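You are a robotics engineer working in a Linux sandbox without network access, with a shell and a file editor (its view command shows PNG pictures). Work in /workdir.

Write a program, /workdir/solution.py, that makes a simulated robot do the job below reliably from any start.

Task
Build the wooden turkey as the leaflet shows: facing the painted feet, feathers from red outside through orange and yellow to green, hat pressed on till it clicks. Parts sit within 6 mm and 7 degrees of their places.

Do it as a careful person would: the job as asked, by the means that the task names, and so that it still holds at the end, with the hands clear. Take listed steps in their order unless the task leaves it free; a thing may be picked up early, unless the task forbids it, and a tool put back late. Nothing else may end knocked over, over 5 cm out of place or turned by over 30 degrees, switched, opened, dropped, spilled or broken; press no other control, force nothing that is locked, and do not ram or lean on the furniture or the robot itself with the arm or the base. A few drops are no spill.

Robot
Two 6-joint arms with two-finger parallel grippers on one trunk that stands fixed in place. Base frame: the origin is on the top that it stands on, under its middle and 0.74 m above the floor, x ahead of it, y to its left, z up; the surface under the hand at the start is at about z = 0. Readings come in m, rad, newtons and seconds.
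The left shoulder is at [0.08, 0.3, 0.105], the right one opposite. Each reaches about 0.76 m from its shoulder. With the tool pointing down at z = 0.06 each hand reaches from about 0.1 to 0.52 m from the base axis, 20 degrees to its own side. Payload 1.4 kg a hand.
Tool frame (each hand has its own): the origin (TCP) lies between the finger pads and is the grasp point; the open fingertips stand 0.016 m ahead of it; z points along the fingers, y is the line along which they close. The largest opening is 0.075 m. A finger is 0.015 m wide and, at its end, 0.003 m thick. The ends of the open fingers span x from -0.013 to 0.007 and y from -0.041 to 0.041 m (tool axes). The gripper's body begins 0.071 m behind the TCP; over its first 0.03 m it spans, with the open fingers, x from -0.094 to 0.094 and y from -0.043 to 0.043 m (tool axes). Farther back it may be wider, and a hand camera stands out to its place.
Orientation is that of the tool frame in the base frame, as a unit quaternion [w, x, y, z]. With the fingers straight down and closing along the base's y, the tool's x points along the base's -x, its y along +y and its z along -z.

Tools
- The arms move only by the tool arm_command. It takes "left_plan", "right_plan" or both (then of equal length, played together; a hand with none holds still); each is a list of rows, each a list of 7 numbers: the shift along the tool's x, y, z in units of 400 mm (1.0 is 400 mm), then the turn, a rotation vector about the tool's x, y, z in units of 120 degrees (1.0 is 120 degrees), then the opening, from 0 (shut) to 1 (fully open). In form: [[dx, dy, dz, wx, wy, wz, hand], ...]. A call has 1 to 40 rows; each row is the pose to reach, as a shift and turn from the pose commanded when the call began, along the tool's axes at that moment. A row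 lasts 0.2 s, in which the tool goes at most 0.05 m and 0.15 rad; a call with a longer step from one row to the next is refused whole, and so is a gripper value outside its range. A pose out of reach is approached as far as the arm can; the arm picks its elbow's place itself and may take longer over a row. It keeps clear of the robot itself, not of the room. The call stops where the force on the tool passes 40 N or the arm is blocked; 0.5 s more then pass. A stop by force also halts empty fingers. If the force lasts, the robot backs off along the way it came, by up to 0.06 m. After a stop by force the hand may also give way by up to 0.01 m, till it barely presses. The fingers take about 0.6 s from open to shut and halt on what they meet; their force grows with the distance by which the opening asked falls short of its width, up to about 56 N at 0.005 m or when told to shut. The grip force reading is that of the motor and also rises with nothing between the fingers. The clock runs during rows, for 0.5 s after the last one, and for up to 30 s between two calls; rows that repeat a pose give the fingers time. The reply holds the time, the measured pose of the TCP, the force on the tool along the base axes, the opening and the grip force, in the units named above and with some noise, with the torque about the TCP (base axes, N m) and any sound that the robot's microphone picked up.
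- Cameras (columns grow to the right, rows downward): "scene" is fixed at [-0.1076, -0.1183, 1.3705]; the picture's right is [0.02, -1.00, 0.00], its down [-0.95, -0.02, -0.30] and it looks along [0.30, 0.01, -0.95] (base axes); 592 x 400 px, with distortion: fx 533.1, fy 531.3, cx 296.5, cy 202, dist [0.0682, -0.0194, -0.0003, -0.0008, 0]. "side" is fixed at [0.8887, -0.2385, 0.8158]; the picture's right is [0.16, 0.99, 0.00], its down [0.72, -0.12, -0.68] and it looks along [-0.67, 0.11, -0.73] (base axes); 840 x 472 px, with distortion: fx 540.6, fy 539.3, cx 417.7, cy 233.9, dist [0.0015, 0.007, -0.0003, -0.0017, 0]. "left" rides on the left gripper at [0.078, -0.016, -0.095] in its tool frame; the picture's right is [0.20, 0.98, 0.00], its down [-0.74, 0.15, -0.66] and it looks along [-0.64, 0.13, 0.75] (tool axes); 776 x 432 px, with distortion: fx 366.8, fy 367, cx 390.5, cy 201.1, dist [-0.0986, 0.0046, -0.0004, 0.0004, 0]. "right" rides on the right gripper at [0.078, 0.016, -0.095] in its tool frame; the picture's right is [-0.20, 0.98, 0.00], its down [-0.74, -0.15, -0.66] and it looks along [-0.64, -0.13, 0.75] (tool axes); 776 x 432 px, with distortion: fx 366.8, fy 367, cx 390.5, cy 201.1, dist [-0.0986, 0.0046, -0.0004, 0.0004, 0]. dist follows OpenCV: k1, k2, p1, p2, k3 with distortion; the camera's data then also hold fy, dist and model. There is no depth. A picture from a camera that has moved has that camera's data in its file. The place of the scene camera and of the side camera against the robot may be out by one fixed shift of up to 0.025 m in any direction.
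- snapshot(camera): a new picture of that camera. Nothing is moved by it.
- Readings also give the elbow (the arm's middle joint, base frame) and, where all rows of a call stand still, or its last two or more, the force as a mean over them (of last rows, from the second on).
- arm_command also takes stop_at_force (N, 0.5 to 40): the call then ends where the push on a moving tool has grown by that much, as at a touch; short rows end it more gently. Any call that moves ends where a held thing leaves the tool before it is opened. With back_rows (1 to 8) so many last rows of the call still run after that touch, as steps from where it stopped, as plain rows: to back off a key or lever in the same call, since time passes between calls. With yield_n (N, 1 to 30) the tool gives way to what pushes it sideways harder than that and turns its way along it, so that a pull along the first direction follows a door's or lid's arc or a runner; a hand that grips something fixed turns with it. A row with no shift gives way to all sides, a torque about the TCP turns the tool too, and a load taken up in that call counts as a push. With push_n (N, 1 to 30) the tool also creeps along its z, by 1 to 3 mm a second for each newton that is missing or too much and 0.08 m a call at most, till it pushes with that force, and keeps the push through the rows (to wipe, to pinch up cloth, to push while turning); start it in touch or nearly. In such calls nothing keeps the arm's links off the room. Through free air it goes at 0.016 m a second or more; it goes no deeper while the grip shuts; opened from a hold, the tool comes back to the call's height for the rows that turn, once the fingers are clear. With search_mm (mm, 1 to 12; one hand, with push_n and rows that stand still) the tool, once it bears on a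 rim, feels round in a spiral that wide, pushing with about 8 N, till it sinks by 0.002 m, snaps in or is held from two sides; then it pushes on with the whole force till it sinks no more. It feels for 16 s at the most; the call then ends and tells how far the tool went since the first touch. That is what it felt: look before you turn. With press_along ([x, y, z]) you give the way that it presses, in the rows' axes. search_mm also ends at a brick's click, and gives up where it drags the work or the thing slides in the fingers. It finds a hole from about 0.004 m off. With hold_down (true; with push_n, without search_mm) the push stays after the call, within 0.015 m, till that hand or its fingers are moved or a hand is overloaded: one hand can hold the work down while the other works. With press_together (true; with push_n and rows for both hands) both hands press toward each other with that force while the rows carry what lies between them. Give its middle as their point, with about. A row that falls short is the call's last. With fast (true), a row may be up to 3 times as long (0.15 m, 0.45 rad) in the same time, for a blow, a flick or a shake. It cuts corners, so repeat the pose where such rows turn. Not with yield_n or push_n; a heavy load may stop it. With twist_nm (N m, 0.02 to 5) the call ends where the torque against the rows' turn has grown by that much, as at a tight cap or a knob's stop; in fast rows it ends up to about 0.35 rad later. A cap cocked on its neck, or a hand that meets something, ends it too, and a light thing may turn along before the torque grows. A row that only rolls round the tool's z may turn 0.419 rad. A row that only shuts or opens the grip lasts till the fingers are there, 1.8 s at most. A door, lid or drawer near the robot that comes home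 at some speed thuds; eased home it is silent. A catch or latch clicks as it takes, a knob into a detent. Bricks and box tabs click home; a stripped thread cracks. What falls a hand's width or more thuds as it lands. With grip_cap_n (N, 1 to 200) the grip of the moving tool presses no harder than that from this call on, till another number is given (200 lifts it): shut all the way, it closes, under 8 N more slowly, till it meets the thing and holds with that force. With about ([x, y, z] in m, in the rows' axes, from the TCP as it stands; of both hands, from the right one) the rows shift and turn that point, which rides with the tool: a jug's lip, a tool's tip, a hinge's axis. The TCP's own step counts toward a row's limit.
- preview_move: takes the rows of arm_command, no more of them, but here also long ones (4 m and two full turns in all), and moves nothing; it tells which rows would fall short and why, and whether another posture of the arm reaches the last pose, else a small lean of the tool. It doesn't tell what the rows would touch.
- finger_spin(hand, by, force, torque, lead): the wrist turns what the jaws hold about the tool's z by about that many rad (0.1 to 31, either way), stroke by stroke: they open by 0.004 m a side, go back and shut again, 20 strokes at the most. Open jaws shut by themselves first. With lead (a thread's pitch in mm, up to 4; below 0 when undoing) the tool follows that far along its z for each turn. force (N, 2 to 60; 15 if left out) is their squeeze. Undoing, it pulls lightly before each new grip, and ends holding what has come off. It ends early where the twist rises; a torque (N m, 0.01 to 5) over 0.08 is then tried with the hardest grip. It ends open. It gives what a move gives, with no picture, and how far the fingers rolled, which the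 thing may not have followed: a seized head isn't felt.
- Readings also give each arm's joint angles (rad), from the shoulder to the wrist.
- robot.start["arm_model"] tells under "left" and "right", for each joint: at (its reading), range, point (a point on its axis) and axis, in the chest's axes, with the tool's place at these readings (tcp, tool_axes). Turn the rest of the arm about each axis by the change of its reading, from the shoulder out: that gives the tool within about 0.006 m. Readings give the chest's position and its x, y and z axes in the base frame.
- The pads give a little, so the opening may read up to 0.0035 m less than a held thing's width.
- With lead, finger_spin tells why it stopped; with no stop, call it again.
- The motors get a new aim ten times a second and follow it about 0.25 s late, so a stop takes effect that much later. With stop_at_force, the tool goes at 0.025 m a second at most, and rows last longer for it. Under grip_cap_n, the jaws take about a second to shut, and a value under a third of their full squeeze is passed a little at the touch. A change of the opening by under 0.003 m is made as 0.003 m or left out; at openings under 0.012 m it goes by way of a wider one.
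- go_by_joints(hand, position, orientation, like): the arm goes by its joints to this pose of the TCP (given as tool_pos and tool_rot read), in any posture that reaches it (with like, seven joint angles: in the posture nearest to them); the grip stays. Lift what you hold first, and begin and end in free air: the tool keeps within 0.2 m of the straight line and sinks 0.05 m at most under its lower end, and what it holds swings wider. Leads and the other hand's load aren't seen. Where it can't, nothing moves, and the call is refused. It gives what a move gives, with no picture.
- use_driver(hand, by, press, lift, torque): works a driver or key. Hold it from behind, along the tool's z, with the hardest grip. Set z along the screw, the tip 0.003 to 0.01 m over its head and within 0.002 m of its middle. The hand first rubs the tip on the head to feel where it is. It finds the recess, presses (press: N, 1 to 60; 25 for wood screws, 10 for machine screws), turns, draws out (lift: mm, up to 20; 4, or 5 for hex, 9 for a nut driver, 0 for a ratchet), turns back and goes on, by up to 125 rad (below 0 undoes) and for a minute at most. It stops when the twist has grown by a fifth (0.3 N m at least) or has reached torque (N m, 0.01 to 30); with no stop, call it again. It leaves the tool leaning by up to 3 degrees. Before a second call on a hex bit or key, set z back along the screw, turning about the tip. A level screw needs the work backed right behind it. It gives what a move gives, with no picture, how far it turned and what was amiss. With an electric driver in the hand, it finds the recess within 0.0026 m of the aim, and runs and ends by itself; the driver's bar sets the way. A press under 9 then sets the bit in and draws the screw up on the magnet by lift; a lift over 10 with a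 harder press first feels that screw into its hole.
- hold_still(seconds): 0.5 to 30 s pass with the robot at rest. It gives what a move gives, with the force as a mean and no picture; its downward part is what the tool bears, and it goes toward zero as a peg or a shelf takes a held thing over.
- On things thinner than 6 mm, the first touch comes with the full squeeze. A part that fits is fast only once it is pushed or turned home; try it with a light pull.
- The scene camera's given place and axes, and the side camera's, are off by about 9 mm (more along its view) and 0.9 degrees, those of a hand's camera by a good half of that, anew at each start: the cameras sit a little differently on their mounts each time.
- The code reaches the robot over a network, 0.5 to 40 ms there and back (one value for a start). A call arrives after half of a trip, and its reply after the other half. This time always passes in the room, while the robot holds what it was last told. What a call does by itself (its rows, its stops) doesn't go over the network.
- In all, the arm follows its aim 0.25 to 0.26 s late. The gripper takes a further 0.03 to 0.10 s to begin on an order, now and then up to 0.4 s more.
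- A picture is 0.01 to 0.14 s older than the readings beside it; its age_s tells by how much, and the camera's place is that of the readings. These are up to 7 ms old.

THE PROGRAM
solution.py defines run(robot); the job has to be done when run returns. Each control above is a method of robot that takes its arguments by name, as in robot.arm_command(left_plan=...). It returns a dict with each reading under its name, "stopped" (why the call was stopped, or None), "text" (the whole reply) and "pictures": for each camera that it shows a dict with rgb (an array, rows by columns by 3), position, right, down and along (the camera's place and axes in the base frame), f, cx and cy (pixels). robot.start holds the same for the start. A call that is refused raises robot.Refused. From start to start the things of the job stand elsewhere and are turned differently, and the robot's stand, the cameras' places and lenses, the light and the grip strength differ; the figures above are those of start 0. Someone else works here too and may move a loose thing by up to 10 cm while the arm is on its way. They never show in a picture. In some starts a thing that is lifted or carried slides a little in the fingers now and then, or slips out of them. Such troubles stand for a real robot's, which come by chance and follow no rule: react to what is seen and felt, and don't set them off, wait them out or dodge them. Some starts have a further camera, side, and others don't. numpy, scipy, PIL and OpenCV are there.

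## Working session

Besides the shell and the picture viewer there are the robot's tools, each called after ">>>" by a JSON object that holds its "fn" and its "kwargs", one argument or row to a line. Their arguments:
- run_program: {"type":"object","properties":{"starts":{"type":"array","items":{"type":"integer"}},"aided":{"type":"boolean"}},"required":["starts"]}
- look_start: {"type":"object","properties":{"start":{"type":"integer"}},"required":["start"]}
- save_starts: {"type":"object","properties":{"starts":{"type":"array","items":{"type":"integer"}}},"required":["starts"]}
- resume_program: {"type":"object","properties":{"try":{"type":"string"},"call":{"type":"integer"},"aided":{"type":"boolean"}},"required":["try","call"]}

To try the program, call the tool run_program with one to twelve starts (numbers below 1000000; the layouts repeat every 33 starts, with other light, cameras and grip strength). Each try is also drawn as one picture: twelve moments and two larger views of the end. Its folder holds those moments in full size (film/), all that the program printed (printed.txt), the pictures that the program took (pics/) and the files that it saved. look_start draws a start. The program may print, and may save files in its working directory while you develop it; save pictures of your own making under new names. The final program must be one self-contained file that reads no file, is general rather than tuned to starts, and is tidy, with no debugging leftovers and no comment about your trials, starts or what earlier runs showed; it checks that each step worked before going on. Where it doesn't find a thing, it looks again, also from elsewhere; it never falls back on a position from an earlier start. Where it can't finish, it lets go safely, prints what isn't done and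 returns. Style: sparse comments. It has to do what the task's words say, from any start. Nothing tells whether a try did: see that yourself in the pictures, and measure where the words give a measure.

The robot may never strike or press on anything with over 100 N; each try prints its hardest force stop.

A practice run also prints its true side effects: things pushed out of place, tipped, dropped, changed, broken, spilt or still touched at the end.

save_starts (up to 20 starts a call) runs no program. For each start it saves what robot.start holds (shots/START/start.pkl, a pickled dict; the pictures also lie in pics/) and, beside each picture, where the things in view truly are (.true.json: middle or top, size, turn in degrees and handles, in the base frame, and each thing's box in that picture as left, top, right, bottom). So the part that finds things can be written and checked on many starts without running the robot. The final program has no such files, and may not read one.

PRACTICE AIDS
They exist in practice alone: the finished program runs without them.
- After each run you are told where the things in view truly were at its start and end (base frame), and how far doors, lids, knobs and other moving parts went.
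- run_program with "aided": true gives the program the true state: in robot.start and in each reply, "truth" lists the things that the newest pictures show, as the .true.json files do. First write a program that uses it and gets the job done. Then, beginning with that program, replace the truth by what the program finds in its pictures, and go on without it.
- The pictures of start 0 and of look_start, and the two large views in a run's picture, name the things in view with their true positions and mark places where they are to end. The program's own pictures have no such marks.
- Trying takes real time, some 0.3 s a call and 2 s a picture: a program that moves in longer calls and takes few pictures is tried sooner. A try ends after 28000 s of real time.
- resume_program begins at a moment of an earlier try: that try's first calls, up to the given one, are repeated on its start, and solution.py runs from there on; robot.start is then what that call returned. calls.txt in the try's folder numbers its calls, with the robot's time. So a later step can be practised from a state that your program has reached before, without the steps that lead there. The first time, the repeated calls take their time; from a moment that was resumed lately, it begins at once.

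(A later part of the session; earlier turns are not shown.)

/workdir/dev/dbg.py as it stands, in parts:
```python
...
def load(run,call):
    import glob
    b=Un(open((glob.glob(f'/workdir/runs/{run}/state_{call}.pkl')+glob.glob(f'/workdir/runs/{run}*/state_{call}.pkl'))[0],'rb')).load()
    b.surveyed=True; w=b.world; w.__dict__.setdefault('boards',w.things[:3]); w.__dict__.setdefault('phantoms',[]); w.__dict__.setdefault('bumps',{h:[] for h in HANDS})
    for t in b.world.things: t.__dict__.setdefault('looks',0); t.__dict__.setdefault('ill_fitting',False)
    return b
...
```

>>> {"fn": "run_program", "kwargs": {
  "starts": [105,104,138,110,111,112,113,114,115,116]
}}

```text
start 105: the program ran to its end; ended at 888 s after 739 calls; force stops 0; side effects: none; picture: runs/046_start105/film.png
truly, at the start (base frame, m): turkey stand middle [0.359, -0.16, 0.013], turned 128.0 degrees; tail block middle [0.317, -0.441, 0.069], turned -76.0 degrees; turkey body middle [0.287, -0.658, 0.053], turned 91.0 degrees; turkey wing middle [0.168, -0.463, 0.032], turned 104.0 degrees; turkey wing middle [0.194, -0.569, 0.032], turned -76.0 degrees; turkey head middle [0.4, -0.576, 0.01], turned 12.0 degrees; red feather middle [0.248, 0.103, 0.076], turned -74.0 degrees; orange feather middle [0.312, 0.206, 0.076], turned -74.0 degrees; yellow feather middle [0.357, 0.05, 0.076], turned -74.0 degrees; green feather middle [0.233, 0.155, 0.076], turned -74.0 degrees; yellow feather middle [0.327, 0.154, 0.076], turned -74.0 degrees; orange feather middle [0.263, 0.051, 0.076], turned -74.0 degrees; red feather middle [0.342, 0.102, 0.076], turned -74.0 degrees; turkey hat middle [0.17, -0.24, 0.015], turned 124.0 degrees; feather holder middle [0.289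, 0.114, 0.011], turned -74.0 degrees; parts holder middle [0.254, -0.498, 0.013], turned -76.0 degrees
truly, at the end (base frame, m): turkey stand middle [0.359, -0.16, 0.013], turned 128.0 degrees; tail block middle [0.323, -0.188, 0.069], turned -52.0 degrees; turkey body middle [0.371, -0.151, 0.065], turned 127.0 degrees; turkey wing middle [0.407, -0.199, 0.079], turned -53.0 degrees; turkey wing middle [0.334, -0.103, 0.079], turned 127.0 degrees; turkey head middle [0.375, -0.148, 0.148], turned 127.0 degrees; red feather middle [0.377, -0.257, 0.137], turned -52.0 degrees; orange feather middle [0.284, -0.138, 0.158], turned -52.0 degrees; yellow feather middle [0.345, -0.215, 0.172], turned -52.0 degrees; green feather middle [0.324, -0.187, 0.177], turned -53.0 degrees; yellow feather middle [0.303, -0.16, 0.172], turned -52.0 degrees; orange feather middle [0.361, -0.239, 0.158], turned -52.0 degrees; red feather middle [0.27, -0.118, 0.137], turned -52.0 degrees; turkey hat middle [0.371, -0.151, 0.205], turned 102.0 degrees; parts holder middle [0.254, -0.498, 0.013], turned -76.0 degrees; feather holder middle [0.289, 0.115, 0.011], turned -74.0 degrees
head: the head or its place has shifted
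The turkey is built.

start 104: the program ran to its end; ended at 1007 s after 828 calls; force stops 0; side effects: none; picture: runs/046_start104/film.png
truly, at the start (base frame, m): turkey stand middle [0.34, -0.224, 0.013], turned -177.0 degrees; tail block middle [0.37, -0.498, 0.069], turned -87.0 degrees; turkey body middle [0.103, -0.573, 0.053], turned 29.0 degrees; turkey wing middle [0.219, -0.491, 0.032], turned 93.0 degrees; turkey wing middle [0.225, -0.6, 0.032], turned -87.0 degrees; turkey head middle [0.284, -0.366, 0.009], turned 124.0 degrees; red feather middle [0.184, 0.093, 0.076], turned -91.0 degrees; orange feather middle [0.275, 0.173, 0.076], turned -91.0 degrees; yellow feather middle [0.273, 0.011, 0.076], turned -91.0 degrees; green feather middle [0.184, 0.147, 0.076], turned -91.0 degrees; yellow feather middle [0.274, 0.119, 0.076], turned -91.0 degrees; orange feather middle [0.183, 0.039, 0.076], turned -91.0 degrees; red feather middle [0.273, 0.065, 0.076], turned -91.0 degrees; turkey hat middle [0.161, -0.184, 0.015], turned -105.0 degrees; turkey leaflet middle [0.576, -0.16, 0.133], turned -91.0 degrees; feather holder middle [0.226, 0.092, 0.011], turned -91.0 degrees
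truly, at the end (base frame, m): turkey stand middle [0.34, -0.224, 0.013], turned -177.0 degrees; tail block middle [0.342, -0.269, 0.069], turned 3.0 degrees; turkey body middle [0.339, -0.209, 0.065], turned -177.0 degrees; turkey wing middle [0.279, -0.213, 0.079], turned -177.0 degrees; turkey wing middle [0.4, -0.206, 0.079], turned 3.0 degrees; turkey head middle [0.339, -0.205, 0.148], turned -178.0 degrees; red feather middle [0.254, -0.273, 0.137], turned -177.0 degrees; orange feather middle [0.279, -0.272, 0.158], turned -177.0 degrees; yellow feather middle [0.377, -0.268, 0.172], turned -177.0 degrees; green feather middle [0.342, -0.269, 0.177], turned -177.0 degrees; yellow feather middle [0.308, -0.271, 0.172], turned -177.0 degrees; orange feather middle [0.406, -0.266, 0.158], turned -177.0 degrees; red feather middle [0.43, -0.265, 0.137], turned -177.0 degrees; turkey hat middle [0.339, -0.21, 0.205], turned -102.0 degrees; feather holder middle [0.226, 0.093, 0.011], turned -90.0 degrees
head: the head is not as it was thought to be
The turkey is built.

start 138: the program ran to its end; ended at 884 s after 734 calls; force stops 0; side effects: none; picture: runs/046_start138/film.png
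truly, at the start (base frame, m): turkey stand middle [0.359, -0.16, 0.013], turned 128.0 degrees; tail block middle [0.317, -0.441, 0.069], turned -76.0 degrees; turkey body middle [0.287, -0.658, 0.053], turned 91.0 degrees; turkey wing middle [0.168, -0.463, 0.032], turned 104.0 degrees; turkey wing middle [0.194, -0.569, 0.032], turned -76.0 degrees; turkey head middle [0.4, -0.576, 0.01], turned 12.0 degrees; red feather middle [0.248, 0.103, 0.076], turned -74.0 degrees; orange feather middle [0.312, 0.206, 0.076], turned -74.0 degrees; yellow feather middle [0.357, 0.05, 0.076], turned -74.0 degrees; green feather middle [0.233, 0.155, 0.076], turned -74.0 degrees; yellow feather middle [0.327, 0.154, 0.076], turned -74.0 degrees; orange feather middle [0.263, 0.051, 0.076], turned -74.0 degrees; red feather middle [0.342, 0.102, 0.076], turned -74.0 degrees; turkey hat middle [0.17, -0.24, 0.015], turned 124.0 degrees; feather holder middle [0.289, 0.114, 0.011], turned -74.0 degrees; parts holder middle [0.254, -0.498, 0.013], turned -76.0 degrees
truly, at the end (base frame, m): turkey stand middle [0.359, -0.16, 0.013], turned 128.0 degrees; tail block middle [0.324, -0.187, 0.069], turned -52.0 degrees; turkey body middle [0.371, -0.151, 0.065], turned 128.0 degrees; turkey wing middle [0.407, -0.198, 0.079], turned -52.0 degrees; turkey wing middle [0.334, -0.103, 0.079], turned 128.0 degrees; turkey head middle [0.374, -0.147, 0.148], turned 128.0 degrees; red feather middle [0.376, -0.258, 0.137], turned -52.0 degrees; orange feather middle [0.285, -0.137, 0.158], turned -52.0 degrees; yellow feather middle [0.345, -0.215, 0.172], turned -52.0 degrees; green feather middle [0.322, -0.188, 0.177], turned -53.0 degrees; yellow feather middle [0.302, -0.16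, 0.172], turned -52.0 degrees; orange feather middle [0.361, -0.239, 0.158], turned -52.0 degrees; red feather middle [0.269, -0.119, 0.137], turned -52.0 degrees; turkey hat middle [0.371, -0.15, 0.205], turned 30.0 degrees; parts holder middle [0.254, -0.498, 0.013], turned -76.0 degrees; feather holder middle [0.289, 0.115, 0.011], turned -74.0 degrees
The turkey is built.

start 110: the program ran to its end; ended at 1099 s after 601 calls; force stops 0; side effects: tk head on the floor; picture: runs/046_start110/film.png
truly, at the start (base frame, m): turkey stand middle [0.356, -0.204, 0.013], turned -8.0 degrees; tail block middle [0.433, -0.41, 0.069], turned -85.0 degrees; turkey body middle [0.537, -0.427, 0.053], turned -114.0 degrees; turkey wing middle [0.283, -0.409, 0.032], turned 95.0 degrees; turkey wing middle [0.293, -0.518, 0.032], turned -85.0 degrees; turkey head middle [0.164, -0.408, 0.009], turned -119.0 degrees; red feather middle [0.273, 0.166, 0.076], turned -109.0 degrees; orange feather middle [0.384, 0.214, 0.076], turned -109.0 degrees; yellow feather middle [0.332, 0.061, 0.076], turned -109.0 degrees; green feather middle [0.29, 0.212, 0.076], turned -109.0 degrees; yellow feather middle [0.367, 0.163, 0.076], turned -109.0 degrees; orange feather middle [0.256, 0.115, 0.076], turned -109.0 degrees; red feather middle [0.35, 0.112, 0.076], turned -109.0 degrees; turkey hat middle [0.49, 0.156, 0.015], turned 25.0 degrees; feather holder middle [0.313, 0.153, 0.011], turned -109.0 degrees; parts holder middle [0.362, -0.457, 0.013], turned -85.0 degrees
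truly, at the end (base frame, m): turkey stand middle [0.356, -0.204, 0.013], turned -8.0 degrees; tail block middle [0.363, -0.159, 0.069], turned -8.0 degrees; turkey body middle [0.354, -0.219, 0.065], turned 172.0 degrees; turkey wing middle [0.414, -0.227, 0.08], turned -8.0 degrees; turkey wing middle [0.294, -0.21, 0.079], turned 172.0 degrees; turkey head middle [-0.361, 0.262, -0.727], turned 69.0 degrees; red feather middle [0.273, 0.166, 0.076], turned -109.0 degrees; orange feather middle [0.384, 0.214, 0.076], turned -109.0 degrees; yellow feather middle [0.332, 0.061, 0.076], turned -109.0 degrees; green feather middle [0.29, 0.212, 0.076], turned -109.0 degrees; yellow feather middle [0.367, 0.163, 0.076], turned -109.0 degrees; orange feather middle [0.256, 0.115, 0.076], turned -109.0 degrees; red feather middle [0.35, 0.112, 0.076], turned -109.0 degrees; turkey hat middle [0.49, 0.156, 0.015], turned 25.0 degrees; feather holder middle [0.313, 0.153, 0.011], turned -109.0 degrees; parts holder middle [0.362, -0.457, 0.013], turned -85.0 degrees
head: the right arm was stopped: stopped in row 29 (right hand): the held thing left the tool; the commanded pose is now the measured one
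head: the head is not found
head: the head is not found
head: the head is not found
Not done: head, hat, red, red, orange, orange, yellow, yellow, green

start 111: the program ran to its end; ended at 977 s after 820 calls; force stops 0; side effects: none; picture: runs/046_start111/film.png
truly, at the start (base frame, m): turkey stand middle [0.377, -0.149, 0.013], turned 118.0 degrees; tail block middle [0.466, -0.469, 0.069], turned -89.0 degrees; turkey body middle [0.209, -0.422, 0.053], turned 18.0 degrees; turkey wing middle [0.315, -0.458, 0.032], turned 91.0 degrees; turkey wing middle [0.317, -0.567, 0.032], turned -89.0 degrees; turkey head middle [0.291, -0.344, 0.01], turned -120.0 degrees; red feather middle [0.24, 0.107, 0.076], turned -87.0 degrees; orange feather middle [0.326, 0.193, 0.076], turned -87.0 degrees; yellow feather middle [0.334, 0.031, 0.076], turned -87.0 degrees; green feather middle [0.237, 0.161, 0.076], turned -87.0 degrees; yellow feather middle [0.328, 0.139, 0.076], turned -87.0 degrees; orange feather middle [0.243, 0.053, 0.076], turned -87.0 degrees; red feather middle [0.331, 0.085, 0.076], turned -87.0 degrees; turkey hat middle [0.111, 0.01, 0.015], turned 72.0 degrees; parts holder middle [0.391, -0.511, 0.013], turned -89.0 degrees; feather holder middle [0.282, 0.109, 0.011], turned -87.0 degrees
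truly, at the end (base frame, m): turkey stand middle [0.377, -0.149, 0.013], turned 118.0 degrees; tail block middle [0.337, -0.169, 0.069], turned -62.0 degrees; turkey body middle [0.39, -0.142, 0.065], turned 117.0 degrees; turkey wing middle [0.418, -0.195, 0.079], turned -63.0 degrees; turkey wing middle [0.363, -0.088, 0.079], turned 117.0 degrees; turkey head middle [0.394, -0.14, 0.148], turned 117.0 degrees; red feather middle [0.377, -0.248, 0.137], turned -62.0 degrees; orange feather middle [0.307, -0.113, 0.158], turned -62.0 degrees; yellow feather middle [0.353, -0.2, 0.172], turned -62.0 degrees; green feather middle [0.338, -0.169, 0.177], turned 116.0 degrees; yellow feather middle [0.321, -0.138, 0.172], turned -62.0 degrees; orange feather middle [0.367, -0.226, 0.158], turned -62.0 degrees; red feather middle [0.296, -0.091, 0.137], turned -62.0 degrees; turkey hat middle [0.39, -0.142, 0.205], turned -70.0 degrees; feather holder middle [0.282, 0.11, 0.011], turned -87.0 degrees; parts holder middle [0.391, -0.511, 0.013], turned -89.0 degrees
body: the body or its place has shifted
The turkey is built.

start 112: the program ran to its end; ended at 1061 s after 840 calls; force stops 0; side effects: none; picture: runs/046_start112/film.png
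truly, at the start (base frame, m): turkey stand middle [0.314, -0.173, 0.013], turned 85.0 degrees; tail block middle [0.445, -0.43, 0.069], turned -90.0 degrees; turkey body middle [0.543, -0.548, 0.053], turned 22.0 degrees; turkey wing middle [0.295, -0.415, 0.032], turned 90.0 degrees; turkey wing middle [0.295, -0.525, 0.032], turned -90.0 degrees; turkey head middle [0.432, -0.65, 0.009], turned -32.0 degrees; red feather middle [0.271, 0.103, 0.076], turned -115.0 degrees; orange feather middle [0.387, 0.137, 0.076], turned -115.0 degrees; yellow feather middle [0.317, -0.009, 0.076], turned -115.0 degrees; green feather middle [0.294, 0.151, 0.076], turned -115.0 degrees; yellow feather middle [0.364, 0.089, 0.076], turned -115.0 degrees; orange feather middle [0.248, 0.054, 0.076], turned -115.0 degrees; red feather middle [0.34, 0.04, 0.076], turned -115.0 degrees; turkey hat middle [0.191, 0.255, 0.015], turned -86.0 degrees; parts holder middle [0.37, -0.47, 0.013], turned -90.0 degrees; feather holder middle [0.309, 0.085, 0.011], turned -115.0 degrees
truly, at the end (base frame, m): turkey stand middle [0.315, -0.173, 0.013], turned 85.0 degrees; tail block middle [0.27, -0.17, 0.069], turned 85.0 degrees; turkey body middle [0.329, -0.174, 0.065], turned 85.0 degrees; turkey wing middle [0.334, -0.114, 0.079], turned 85.0 degrees; turkey wing middle [0.324, -0.234, 0.079], turned -95.0 degrees; turkey head middle [0.334, -0.175, 0.148], turned 85.0 degrees; red feather middle [0.276, -0.082, 0.137], turned -95.0 degrees; orange feather middle [0.274, -0.106, 0.158], turned -95.0 degrees; yellow feather middle [0.269, -0.205, 0.172], turned -95.0 degrees; green feather middle [0.27, -0.17, 0.177], turned -94.0 degrees; yellow feather middle [0.27, -0.135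, 0.172], turned -95.0 degrees; orange feather middle [0.265, -0.233, 0.158], turned -95.0 degrees; red feather middle [0.261, -0.258, 0.137], turned -95.0 degrees; turkey hat middle [0.329, -0.174, 0.205], turned 176.0 degrees; feather holder middle [0.309, 0.085, 0.011], turned -115.0 degrees
red: the red does not go in
The turkey is built.

start 113: the program ran to its end; ended at 903 s after 790 calls; force stops 0; side effects: none; picture: runs/046_start113/film.png
truly, at the start (base frame, m): turkey stand middle [0.206, -0.056, 0.013], turned 71.0 degrees; tail block middle [0.374, -0.379, 0.069], turned -118.0 degrees; turkey body middle [0.544, -0.418, 0.053], turned -24.0 degrees; turkey wing middle [0.249, -0.296, 0.032], turned 62.0 degrees; turkey wing middle [0.197, -0.392, 0.032], turned -118.0 degrees; turkey head middle [0.122, -0.452, 0.012], turned 149.0 degrees; red feather middle [0.347, 0.232, 0.076], turned -86.0 degrees; orange feather middle [0.434, 0.313, 0.076], turned -87.0 degrees; yellow feather middle [0.442, 0.156, 0.076], turned -86.0 degrees; green feather middle [0.344, 0.286, 0.076], turned -86.0 degrees; yellow feather middle [0.436, 0.269, 0.076], turned -86.0 degrees; orange feather middle [0.35, 0.178, 0.076], turned -86.0 degrees; red feather middle [0.438, 0.21, 0.076], turned -86.0 degrees; turkey hat middle [0.243, 0.129, 0.015], turned -22.0 degrees; feather holder middle [0.389, 0.234, 0.011], turned -86.0 degrees; parts holder middle [0.289, -0.379, 0.013], turned -118.0 degrees
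truly, at the end (base frame, m): turkey stand middle [0.206, -0.056, 0.013], turned 71.0 degrees; tail block middle [0.163, -0.042, 0.069], turned -108.0 degrees; turkey body middle [0.22, -0.061, 0.065], turned 71.0 degrees; turkey wing middle [0.239, -0.004, 0.079], turned 71.0 degrees; turkey wing middle [0.2, -0.118, 0.079], turned -109.0 degrees; turkey head middle [0.224, -0.062, 0.148], turned 72.0 degrees; red feather middle [0.136, -0.126, 0.137], turned -108.0 degrees; orange feather middle [0.183, 0.018, 0.158], turned 72.0 degrees; yellow feather middle [0.152, -0.075, 0.172], turned 72.0 degrees; green feather middle [0.162, -0.045, 0.177], turned -108.0 degrees; yellow feather middle [0.177, -0.01, 0.172], turned -108.0 degrees; orange feather middle [0.144, -0.103, 0.158], turned 72.0 degrees; red feather middle [0.191, 0.041, 0.137], turned -108.0 degrees; turkey hat middle [0.219, -0.061, 0.205], turned 42.0 degrees; feather holder middle [0.391, 0.235, 0.011], turned -87.0 degrees
The turkey is built.

start 114: the program ran to its end; ended at 882 s after 754 calls; force stops 0; side effects: none; picture: runs/046_start114/film.png
truly, at the start (base frame, m): turkey stand middle [0.411, -0.076, 0.013], turned -150.0 degrees; tail block middle [0.468, -0.348, 0.069], turned -96.0 degrees; turkey body middle [0.192, -0.309, 0.053], turned 156.0 degrees; turkey wing middle [0.32, -0.317, 0.032], turned 84.0 degrees; turkey wing middle [0.308, -0.425, 0.032], turned -96.0 degrees; turkey head middle [0.162, -0.436, 0.009], turned -23.0 degrees; red feather middle [0.284, 0.212, 0.076], turned -91.0 degrees; orange feather middle [0.376, 0.296, 0.076], turned -91.0 degrees; yellow feather middle [0.373, 0.134, 0.076], turned -91.0 degrees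; green feather middle [0.286, 0.271, 0.076], turned -91.0 degrees; yellow feather middle [0.375, 0.242, 0.076], turned -91.0 degrees; orange feather middle [0.284, 0.163, 0.076], turned -91.0 degrees; red feather middle [0.374, 0.188, 0.076], turned -91.0 degrees; turkey hat middle [0.207, 0.176, 0.015], turned 104.0 degrees; parts holder middle [0.389, -0.38, 0.013], turned -96.0 degrees; feather holder middle [0.327, 0.216, 0.011], turned -91.0 degrees
truly, at the end (base frame, m): turkey stand middle [0.411, -0.076, 0.013], turned -150.0 degrees; tail block middle [0.434, -0.115, 0.069], turned -149.0 degrees; turkey body middle [0.403, -0.063, 0.065], turned -150.0 degrees; turkey wing middle [0.351, -0.094, 0.079], turned -150.0 degrees; turkey wing middle [0.455, -0.033, 0.079], turned 30.0 degrees; turkey head middle [0.4, -0.06, 0.148], turned -148.0 degrees; red feather middle [0.358, -0.161, 0.137], turned -149.0 degrees; orange feather middle [0.379, -0.147, 0.158], turned -149.0 degrees; yellow feather middle [0.462, -0.095, 0.172], turned -149.0 degrees; green feather middle [0.434, -0.115, 0.177], turned -149.0 degrees; yellow feather middle [0.403, -0.13, 0.172], turned -149.0 degrees; orange feather middle [0.487, -0.08, 0.158], turned -149.0 degrees; red feather middle [0.51, -0.07, 0.137], turned -149.0 degrees; turkey hat middle [0.403, -0.064, 0.205], turned 48.0 degrees; feather holder middle [0.327, 0.216, 0.011], turned -91.0 degrees; parts holder middle [0.389, -0.38, 0.013], turned -96.0 degrees
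The turkey is built.

start 115: the program ran to its end; ended at 991 s after 889 calls; force stops 0; side effects: none; picture: runs/046_start115/film.png
truly, at the start (base frame, m): turkey stand middle [0.236, -0.114, 0.013], turned -32.0 degrees; tail block middle [0.445, -0.33, 0.069], turned -89.0 degrees; turkey body middle [0.419, -0.551, 0.053], turned -67.0 degrees; turkey wing middle [0.295, -0.316, 0.032], turned 90.0 degrees; turkey wing middle [0.295, -0.425, 0.032], turned -90.0 degrees; turkey head middle [0.448, -0.113, 0.009], turned 88.0 degrees; red feather middle [0.34, 0.242, 0.076], turned -83.0 degrees; orange feather middle [0.42, 0.333, 0.076], turned -83.0 degrees; yellow feather middle [0.441, 0.17, 0.076], turned -83.0 degrees; green feather middle [0.334, 0.295, 0.076], turned -83.0 degrees; yellow feather middle [0.426, 0.279, 0.076], turned -83.0 degrees; orange feather middle [0.346, 0.188, 0.076], turned -83.0 degrees; red feather middle [0.432, 0.225, 0.076], turned -83.0 degrees; turkey hat middle [0.234, 0.062, 0.015], turned -68.0 degrees; feather holder middle [0.382, 0.247, 0.011], turned -83.0 degrees; parts holder middle [0.37, -0.37, 0.013], turned -90.0 degrees
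truly, at the end (base frame, m): turkey stand middle [0.236, -0.114, 0.013], turned -32.0 degrees; tail block middle [0.26, -0.077, 0.069], turned -32.0 degrees; turkey body middle [0.228, -0.127, 0.065], turned -32.0 degrees; turkey wing middle [0.177, -0.096, 0.079], turned 148.0 degrees; turkey wing middle [0.279, -0.16, 0.079], turned -32.0 degrees; turkey head middle [0.226, -0.131, 0.148], turned -32.0 degrees; red feather middle [0.186, -0.029, 0.137], turned 148.0 degrees; orange feather middle [0.316, -0.109, 0.158], turned -32.0 degrees; yellow feather middle [0.232, -0.056, 0.172], turned 148.0 degrees; green feather middle [0.261, -0.076, 0.177], turned 150.0 degrees; yellow feather middle [0.291, -0.093, 0.172], turned 148.0 degrees; orange feather middle [0.207, -0.042, 0.158], turned -32.0 degrees; red feather middle [0.335, -0.123, 0.137], turned -32.0 degrees; turkey hat middle [0.228, -0.127, 0.205], turned -87.0 degrees; parts holder middle [0.37, -0.37, 0.013], turned -90.0 degrees; feather holder middle [0.382, 0.247, 0.011], turned -83.0 degrees
hat: the hat is not as it was thought to be
The turkey is built.

start 116: the program ran to its end; ended at 907 s after 744 calls; force stops 0; side effects: none; picture: runs/046_start116/film.png
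truly, at the start (base frame, m): turkey stand middle [0.276, -0.17, 0.013], turned 162.0 degrees; tail block middle [0.444, -0.434, 0.069], turned -82.0 degrees; turkey body middle [0.152, -0.463, 0.053], turned -128.0 degrees; turkey wing middle [0.294, -0.44, 0.032], turned 98.0 degrees; turkey wing middle [0.309, -0.548, 0.032], turned -82.0 degrees; turkey head middle [0.348, -0.319, 0.009], turned 92.0 degrees; red feather middle [0.312, 0.112, 0.076], turned -61.0 degrees; orange feather middle [0.352, 0.226, 0.076], turned -61.0 degrees; yellow feather middle [0.43, 0.085, 0.076], turned -61.0 degrees; green feather middle [0.286, 0.159, 0.076], turned -61.0 degrees; yellow feather middle [0.378, 0.179, 0.076], turned -61.0 degrees; orange feather middle [0.338, 0.065, 0.076], turned -61.0 degrees; red feather middle [0.404, 0.132, 0.076], turned -61.0 degrees; turkey hat middle [0.147, 0.235, 0.015], turned -13.0 degrees; feather holder middle [0.349, 0.132, 0.011], turned -61.0 degrees; parts holder middle [0.376, -0.484, 0.013], turned -82.0 degrees
truly, at the end (base frame, m): turkey stand middle [0.276, -0.17, 0.013], turned 162.0 degrees; tail block middle [0.262, -0.213, 0.069], turned -18.0 degrees; turkey body middle [0.281, -0.155, 0.065], turned -17.0 degrees; turkey wing middle [0.339, -0.173, 0.079], turned -17.0 degrees; turkey wing middle [0.224, -0.136, 0.079], turned 163.0 degrees; turkey head middle [0.282, -0.15, 0.148], turned 164.0 degrees; red feather middle [0.346, -0.239, 0.137], turned 162.0 degrees; orange feather middle [0.201, -0.194, 0.158], turned 162.0 degrees; yellow feather middle [0.295, -0.223, 0.172], turned 162.0 degrees; green feather middle [0.262, -0.213, 0.177], turned 164.0 degrees; yellow feather middle [0.23, -0.2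, 0.172], turned 162.0 degrees; orange feather middle [0.324, -0.229, 0.158], turned 162.0 degrees; red feather middle [0.178, -0.186, 0.137], turned 162.0 degrees; turkey hat middle [0.281, -0.155, 0.205], turned -14.0 degrees; feather holder middle [0.349, 0.132, 0.011], turned -61.0 degrees
The turkey is built.
```

```bash
cd /workdir; dev/S 046; grep -v "fingers [lr]" runs/046_start110/log.txt | grep -n "=== step 4" | head -2; grep -v "fingers [lr]" runs/046_start110/log.txt | sed -n '/=== step 4/,$p' | cut -c1-220 | head -60
```

```text
## 046_start104 time 1194 1003 828 1007.2 click True ho 7 helper 8 short -0 -0 1 1 -1 -1 1 1 1 1 -1 -1 4 4 1 1 1 1 -1 -1 
  FOUND hat in right at [ 157.6 -179.1   14.8] z [-0.  0.  1.] in None was None
  SHIFT 139 head on table [ 0.7 -4.5  5.3] 177deg
  SHIFT 147 head on table [-0.4 -2.5 -0.2] 9deg
!!! MISHAP call 251 the head is not as it was thought to be
  FOUND head in right at [ 269.7 -355.6    8.9] z [0.8 0.5 0.2] in None was [ 270.1 -361.9   15.6]
  SHIFT 312 stand on table [ 0.   6.3 -0. ] 3deg
  SHIFT 315 stand on table [ 4.3  8.9 -0.1] 4deg
  SHIFT 331 stand on table [-2.1 -7.5  0.7] 3deg
  SHIFT 337 stand on table [-1.  -8.6 -0.5] 3deg
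  SHIFT 340 stand on table [ 2.8  7.1 -0.1] 4deg
  SHIFT 341 stand on table [-2.1 -6.7 -0.1] 4deg
  SHIFT 614 orange in hand [-4.  -0.7  0.9] 5deg
## 046_start105 time 1003 858 739 887.9 click True ho 2 helper 7 short 1 1 1 1 0 0 1 1 2 2 1 1 2 2 2 2 2 2 0 0 
  FOUND hat in right at [ 164.5 -247.6   14.8] z [ 0. -0.  1.] in None was None
  SHIFT 42 head on table [ 5.  -9.3  0.9] 13deg
  SHIFT 45 head on table [2.2 7.4 2.1] 3deg
  SHIFT 56 tail in hand [ 3.9 -0.1  8.6] 0deg
  SHIFT 252 head on table [-5.  -1.6 -2. ] 12deg
  FOUND head in right at [ 396.6 -584.5    9.7] z [ 0.3 -1.   0.1] in None was [ 404.1 -585.5   15.9]
  SHIFT 281 head in hand [-0.4 -1.9  2.4] 13deg
!!! MISHAP call 306 the head or its place has shifted
## 046_start110 time 1289 744 601 1096.3 click False ho 5 helper 2 short 1 1 1 1 0 0 
  FOUND wing in right at [ 278.  -517.5   31.7] z [-0. -0.  1.] in rack was None
  FOUND wing in right at [ 268.7 -409.4   32. ] z [-0. -0.  1.] in rack was None
  FOUND head in right at [ 150.8 -407.5    9.5] z [-0.9  0.5  0.2] in None was [ 156.2 -405.    14.6]
  REPLY 333 stopped in row 29 (right hand): the held thing left the tool; the commanded pose is now the measured one | heard: thud / stopped in row 29
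!!! MISHAP call 333 the right arm was stopped: stopped in row 29 (right hand): the held thing left the tool; the commanded pose is now the measured on
  REPLY 335 None | heard: thud
!!! MISHAP call 419 the head is not found
!!! MISHAP call 504 the head is not found
  FOUND head in left at [ 523.9 -817.6   18. ] z [ 0.5 -0.8 -0.2] in None was None
!!! MISHAP call 597 the head is not found
END head NOT DONE
END hat NOT DONE
## 046_start111 time 1110 945 820 976.8 click True ho 8 helper 4 short 2 2 -2 -2 1 1 1 1 2 2 -3 -3 2 2 0 0 1 1 1 1 
  SHIFT 41 stand on table [-11.9  -4.1  -0. ] 3deg
  SHIFT 49 stand on table [ 6.   2.9 -0. ] 0deg
  SHIFT 82 head on table [ 2.7  1.5 -0.1] 25deg
  SHIFT 90 body in hand [ 1.2 -0.   6.9] 1deg
!!! MISHAP call 108 the body or its place has shifted
  FOUND head in left at [ 304.  -339.8    8.5] z [-0.8  0.5  0.1] in None was [ 308.4 -337.1   10.7]
## 046_start112 time 1202 1011 840 1061.0 click True ho 4 helper 3 short 2 2 1 1 2 2 1 1 1 1 0 0 1 1 -0 -0 1 1 -0 -0 
  SHIFT 43 stand on table [ 8.1  1.4 -0.2] 0deg
  SHIFT 48 stand on table [-7.8 -0.5 -0.5] 0deg
  SHIFT 53 tail in hand [ 2.2 -0.3  4.9] 1deg
  SHIFT 114 head on table [-1.4  2.1  0. ] 8deg
  SHIFT 211 head on table [-4.1  2.1  0.1] 30deg
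  SHIFT 222 wing in hand [4.4 0.1 3. ] 5deg
!!! MISHAP call 535 the red does not go in
## 046_start113 time 1121 909 790 902.8 click True ho 9 helper 4 short 1 1 -0 -0 -1 -1 -0 -0 1 1 -1 -1 -0 -0 1 1 -0 -0 -1 -1 
## 046_start114 time 1002 854 754 882.1 click True ho 5 helper 6 short 2 2 0 0 1 1 1 1 0 0 0 0 -1 -1 -1 -1 -0 -0 -1 -1 
  FOUND wing in right at [ 331.8 -326.    31.9] z [-0. -0.  1.] in rack was None
  SHIFT 80 head on table [-1.2 -2.  -9.8] 180deg
## 046_start115 time 1154 987 889 991.4 click True ho 10 helper 5 short 2 2 0 0 1 1 0 0 -0 -0 -0 -0 1 1 -2 -2 -0 -0 1 1 
  SHIFT 96 body in hand [ 3.9  0.1 13.9] 3deg
!!! MISHAP call 305 the hat is not as it was thought to be
  FOUND hat in right at [285.  122.6  14.8] z [-0. -0.  1.] in None was [242.8  61.8  14.9]
## 046_start116 time 1046 904 744 906.9 click True ho 4 helper 7 short 1 1 2 2 2 2 1 1 0 0 0 0 -1 -1 1 1 -0 -0 1 1 
  SHIFT 148 wing in hand [1.1 0.  5.7] 3deg
  SHIFT 410 stand on table [-9.3  1.4  0. ] 1deg
  SHIFT 439 stand on table [ 7.9 -0.8 -0.2] 1deg
## 046_start138 time 987 848 734 884.0 click True ho 4 helper 4 short 0 0 3 3 1 1 -0 -0 2 2 1 1 -1 -1 -0 -0 0 0 4 4 
  SHIFT 40 body on table [ 0.1  6.1 -0.1] 1deg
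  SHIFT 48 tail in hand [1.7 0.1 5.8] 0deg
  SHIFT 74 body on table [  2.  -10.4  -0.5] 1deg
  SHIFT 325 head in hand [-0.7 -1.9  0.4] 12deg
  SHIFT 588 orange in hand [ 4.3  0.3 -2.7] 4deg
165:=== step 4 head call 313 t=384.6 real 469
184:=== step 4 head call 340 t=417.3 real 508
=== step 4 head call 313 t=384.6 real 469
 > confirm call 313 []
 > confirm call 313 []
 > confirm call 313 []
 > confirm call 313 []
 > pick call 313 head [ 148.6 -412.     8.8] right at [ 0.9  9.6 54.4] z[ -1. -10.  -2.] w42 open72 cost0.6 
  look 320 right stand?(39/39,23,s0,x0)(39/39,23,s0,x0)(78/78,23,s9,x0) [5 seen]
  look 323 right  [4 seen]
  look 326 right  [4 seen]
  look 331 right head+(98/96,147,s1,x2) [5 seen]
 > hand_over call 331 head to left at [  0.  -10.6  11.2] z[ 0. 10.  3.] w20 open40 cost0.0 site [208.8 -32.3 394.8]
  REPLY 333 stopped in row 29 (right hand): the held thing left the tool; the commanded pose is now the measured one | heard: thud / stopped in row 29 (right hand): the held thing left the tool; the commanded pose is now
!!! MISHAP call 333 the right arm was stopped: stopped in row 29 (right hand): the held thing left the tool; the commanded pose is now the measured one
 > recover call 333 []
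 > overview call 333 
  REPLY 335 None | heard: thud
  look 339 scene  [15 seen]
  look 340 side  [15 seen]
 > confirm call 340 []
=== step 4 head call 340 t=417.3 real 508
 > hunt call 340 ['head']
 > overview call 340 
  look 341 scene  [15 seen]
  look 342 side  [15 seen]
  look 345 right  [8 seen]
  look 348 right  [8 seen]
  look 353 left stand?(64/64,11,s0,x0)(64/64,11,s0,x0) [10 seen]
  look 358 right  [4 seen]
  look 363 left stand?(46/46,80,s0,x0)(47/47,81,s0,x0)(46/46,81,s5,x0) [12 seen]
  look 368 left  [2 seen]
  look 373 right  [4 seen]
  look 378 right  [2 seen]
  look 381 right  [4 seen]
  look 386 left  [3 seen]
  look 389 left  [9 seen]
  look 394 right  [5 seen]
  look 399 left  [4 seen]
  look 404 right  [1 seen]
  look 407 right  [4 seen]
  look 410 right stand?(100/100,10,s1,x0)(100/100,10,s1,x0)(100/100,10,s17,x0) [1 seen]
  look 413 right  [0 seen]
  look 416 right  [1 seen]
  look 419 right  [1 seen]
 > confirm call 419 []
 > confirm call 419 []
 > confirm call 419 []
 > confirm call 419 []
!!! MISHAP call 419 the head is not found
 > recover call 419 [('head', 0, False)]
 > overview call 419 
  look 422 scene  [15 seen]
  look 423 side  [15 seen]
 > confirm call 423 []
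=== step 4 head call 423 t=645.2 real 782
 > hunt call 423 ['head']
 > overview call 423 
  look 424 scene  [15 seen]
  look 425 side  [15 seen]
  look 428 right  [5 seen]
  look 431 right  [9 seen]
```

View /workdir/runs/046_start110/film.png

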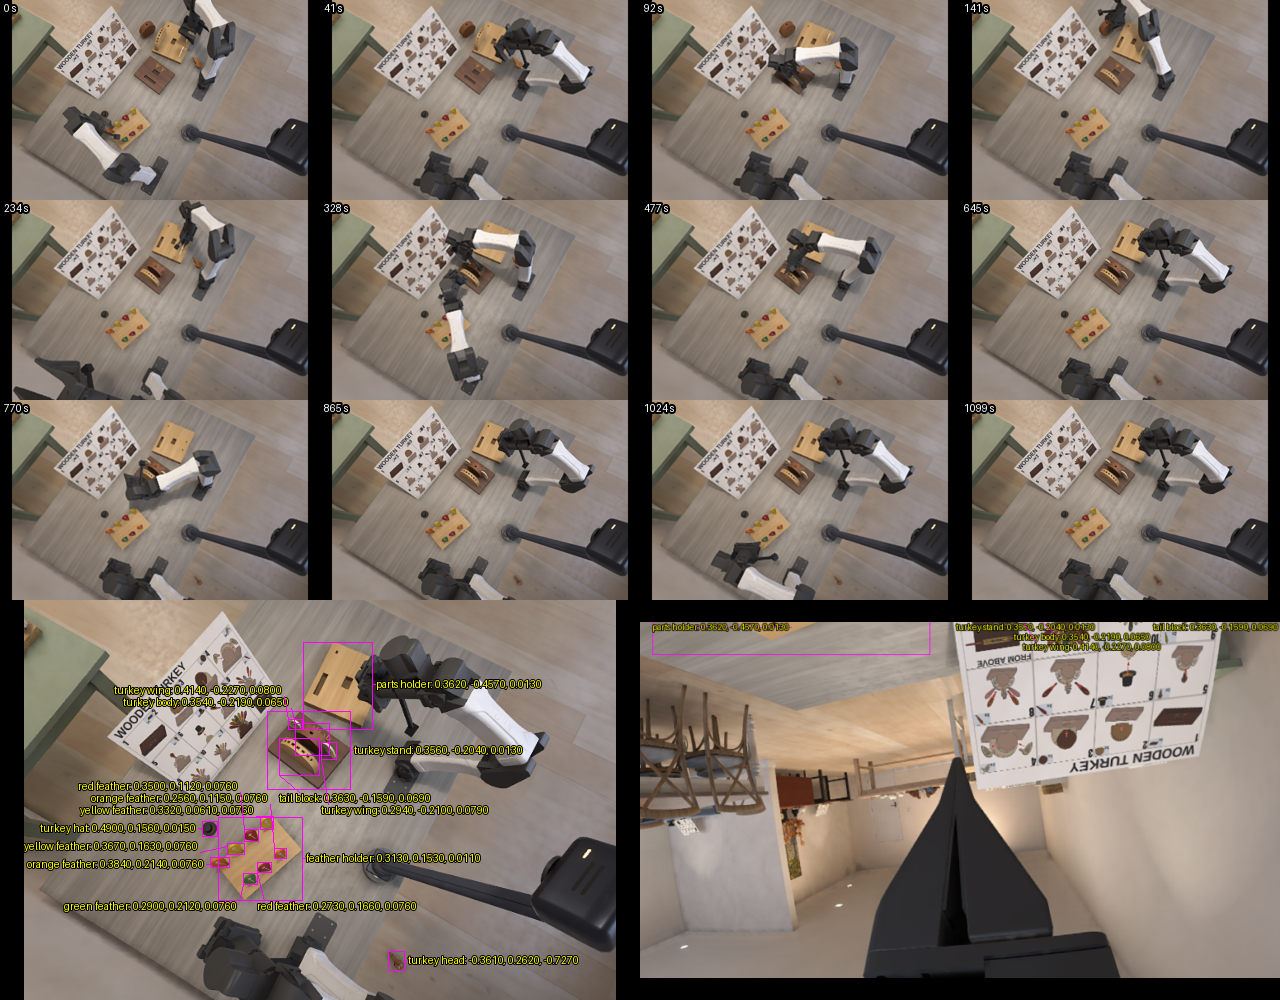

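```bash
cd /workdir; grep -l "left the tool\|slipped out" runs/*/log.txt runs/*/printed.txt | head -40; for r in 046_start110 042_start81 044_start119; do echo "## $r"; grep -v "fingers [lr]" runs/$r/log.txt | grep -B8 -m1 "left the tool\|slipped out" | cut -c1-200; done; grep -n "head" src/c_kit.py
```

```text
runs/035_start18/log.txt
runs/035_start20/log.txt
runs/035_start21/log.txt
runs/035_start22/log.txt
runs/035_start23/log.txt
runs/035_start24/log.txt
runs/037_start34/log.txt
runs/037_start35/log.txt
runs/037_start36/log.txt
runs/037_start37/log.txt
runs/037_start38/log.txt
runs/037_start39/log.txt
runs/037_start41/log.txt
runs/039_start42/log.txt
runs/039_start47/log.txt
runs/040_start73/log.txt
runs/041_start66/log.txt
runs/041_start67/log.txt
runs/041_start68/log.txt
runs/041_start69/log.txt
runs/041_start70/log.txt
runs/041_start72/log.txt
runs/041_start74/log.txt
runs/042_start81/log.txt
runs/044_start119/log.txt
runs/046_start110/log.txt
runs/035_start18/printed.txt
runs/035_start20/printed.txt
runs/035_start21/printed.txt
runs/035_start22/printed.txt
runs/035_start23/printed.txt
runs/035_start24/printed.txt
runs/037_start34/printed.txt
runs/037_start35/printed.txt
runs/037_start36/printed.txt
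runs/037_start37/printed.txt
runs/037_start38/printed.txt
runs/037_start39/printed.txt
runs/037_start41/printed.txt
runs/039_start42/printed.txt
## 046_start110
 > confirm call 313 []
 > confirm call 313 []
 > pick call 313 head [ 148.6 -412.     8.8] right at [ 0.9  9.6 54.4] z[ -1. -10.  -2.] w42 open72 cost0.6 
  look 320 right stand?(39/39,23,s0,x0)(39/39,23,s0,x0)(78/78,23,s9,x0) [5 seen]
  look 323 right  [4 seen]
  look 326 right  [4 seen]
  look 331 right head+(98/96,147,s1,x2) [5 seen]
 > hand_over call 331 head to left at [  0.  -10.6  11.2] z[ 0. 10.  3.] w20 open40 cost0.0 site [208.8 -32.3 394.8]
  REPLY 333 stopped in row 29 (right hand): the held thing left the tool; the commanded pose is now the measured one | heard: thud / stopped in row 29 (right hand): the held thing left the tool; the c
## 042_start81
 > confirm call 244 []
 > confirm call 244 []
 > pick call 244 head [ 166.5 -450.3    9. ] right at [ 0.  10.6 16.8] z[  0. -10.  -3.] w20 open50 cost0.8 
  look 249 right stand?(24/1,22,s0,x0)(24/1,22,s0,x0)(22/0,23,s7,x0) [2 seen]
  look 252 right  [2 seen]
  look 255 right  [2 seen]
  look 260 right head+(99/99,140,s3,x2) [2 seen]
 > hand_over call 260 head to left at [ 0.  0. 52.] z[ 0.  7. -7.] w42 open62 cost0.0 site [432.4  36.9 374.6]
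  REPLY 262 stopped in row 5 (right hand): the held thing left the tool; the commanded pose is now the measured one | stopped in row 5 (right hand): the held thing left the tool; the commanded pose is
## 044_start119
 > pick call 101 wing [ 263.2 -596.6   32.3] right at [18.  0. 20.] z[ 5.  0. -9.] w6 open36 cost0.8 
  look 108 right  [3 seen]
  look 111 right  [4 seen]
  look 114 right  [4 seen]
    shortfall call 118 1.3 F [0.4, 0.7, -0.6]
    shortfall call 118 1.3 F [0.4, 0.7, -0.6]
  look 119 right wing+(79/76,121,s1,x1) [3 seen]
 > seat call 119 wing right at [17.3  0.  19.4] z[ 5.  0. -9.] w6 open36 cost1.0
  REPLY 121 stopped in row 17 (right hand): the held thing left the tool; the commanded pose is now the measured one | stopped in row 17 (right hand): the held thing left the tool; the commanded pose 
89:def head_shape():
91:    s = Shape().add(plate(arc(21, 52, top, 360 - top, 31), 15.8), "head").add(plate(mirrored([(7.9, 0), (10.6, 35)]), 15.8), "head")
92:    s.add(tenon(9, 6, 20.4), "head").add(drum((4, 70.4), (4, 79.5), count=16), "head", seen=False)
218:    "head": Kind(head_shape(), 20.4, 19.1, 0.02, HEAD_GRASPS, 1, HEAD_TILTS, 6.0),
225:             ("body", at(0, 0, 26)), ("head", at(85, 75, 26)), ("head", at(85, 75, 26) @ HALF_TURN)],
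228:    "body": [("wing", KINDS["wing"].home(WING_SOCKETS[0])), ("head", KINDS["head"].home(NECK_SOCKET))],
229:    "head": [("hat", KINDS["hat"].home(HAT_SEAT))],
```

```bash
cd /workdir; cat dev/M; python3 - <<'E'
import pickle
rec=pickle.load(open('runs/046_start110/rec.pkl','rb'))['rec']
for n,name,kw,out in rec:
    if 324<=n<=336 and name not in('preview_move','snapshot'):
        print(n,name,len(kw.get('right_plan',[])),out['t'],out['right_tool_pos'],out['right_tool_rot'],out['right_gripper_width'],out['right_gripper_force'],out['right_wrist_force'])
E
dev/M 046_start110 2 0.8 320 323 326 331
```

```text
#!/usr/bin/env python3
"""M run cols scale call call ... -> /tmp/m.jpg (overlays; suffix r = raw picture)"""
import sys,glob; sys.path.insert(0,'/workdir/dev')
from mont import *
run,cols,scale,*calls=sys.argv[1:]
d=glob.glob(f'/workdir/runs/{run}*')[0]
fs=[glob.glob(f'{d}/v{int(c):04d}_*.jpg')[0] for c in calls]
cv2.imwrite('/tmp/m.jpg',mont(fs,int(cols),float(scale),calls),[1,88])
325 arm_command 5 399.4 [0.141, -0.4153, 0.0318] [0.054, 0.06, 0.997, 0.004] 0.0721 0.0 [0.2, -0.8, 2.2]
328 arm_command 3 401.1 [0.1408, -0.4149, 0.0306] [0.054, 0.06, 0.997, 0.004] 0.0408 58.1 [-0.3, -0.3, 3.9]
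330 arm_command 5 402.6 [0.1405, -0.4148, 0.0424] [0.052, 0.061, 0.997, 0.006] 0.0408 58.1 [-0.3, -0.5, -1.5]
333 arm_command 29 410.0 [0.1636, -0.0328, 0.3783] [0.498, -0.238, 0.525, 0.648] 0.0 44.3 [0.8, 0.9, 2.1]
335 arm_command 0 413.2 [0.1637, -0.0327, 0.3788] [0.498, -0.238, 0.523, 0.649] 0.0 44.7 [-0.6, 0.5, 0.2]
336 go_by_joints 0 413.9 [0.1637, -0.0327, 0.3788] [0.498, -0.238, 0.523, 0.649] 0.0 44.5 [0.2, -0.8, -0.2]
```

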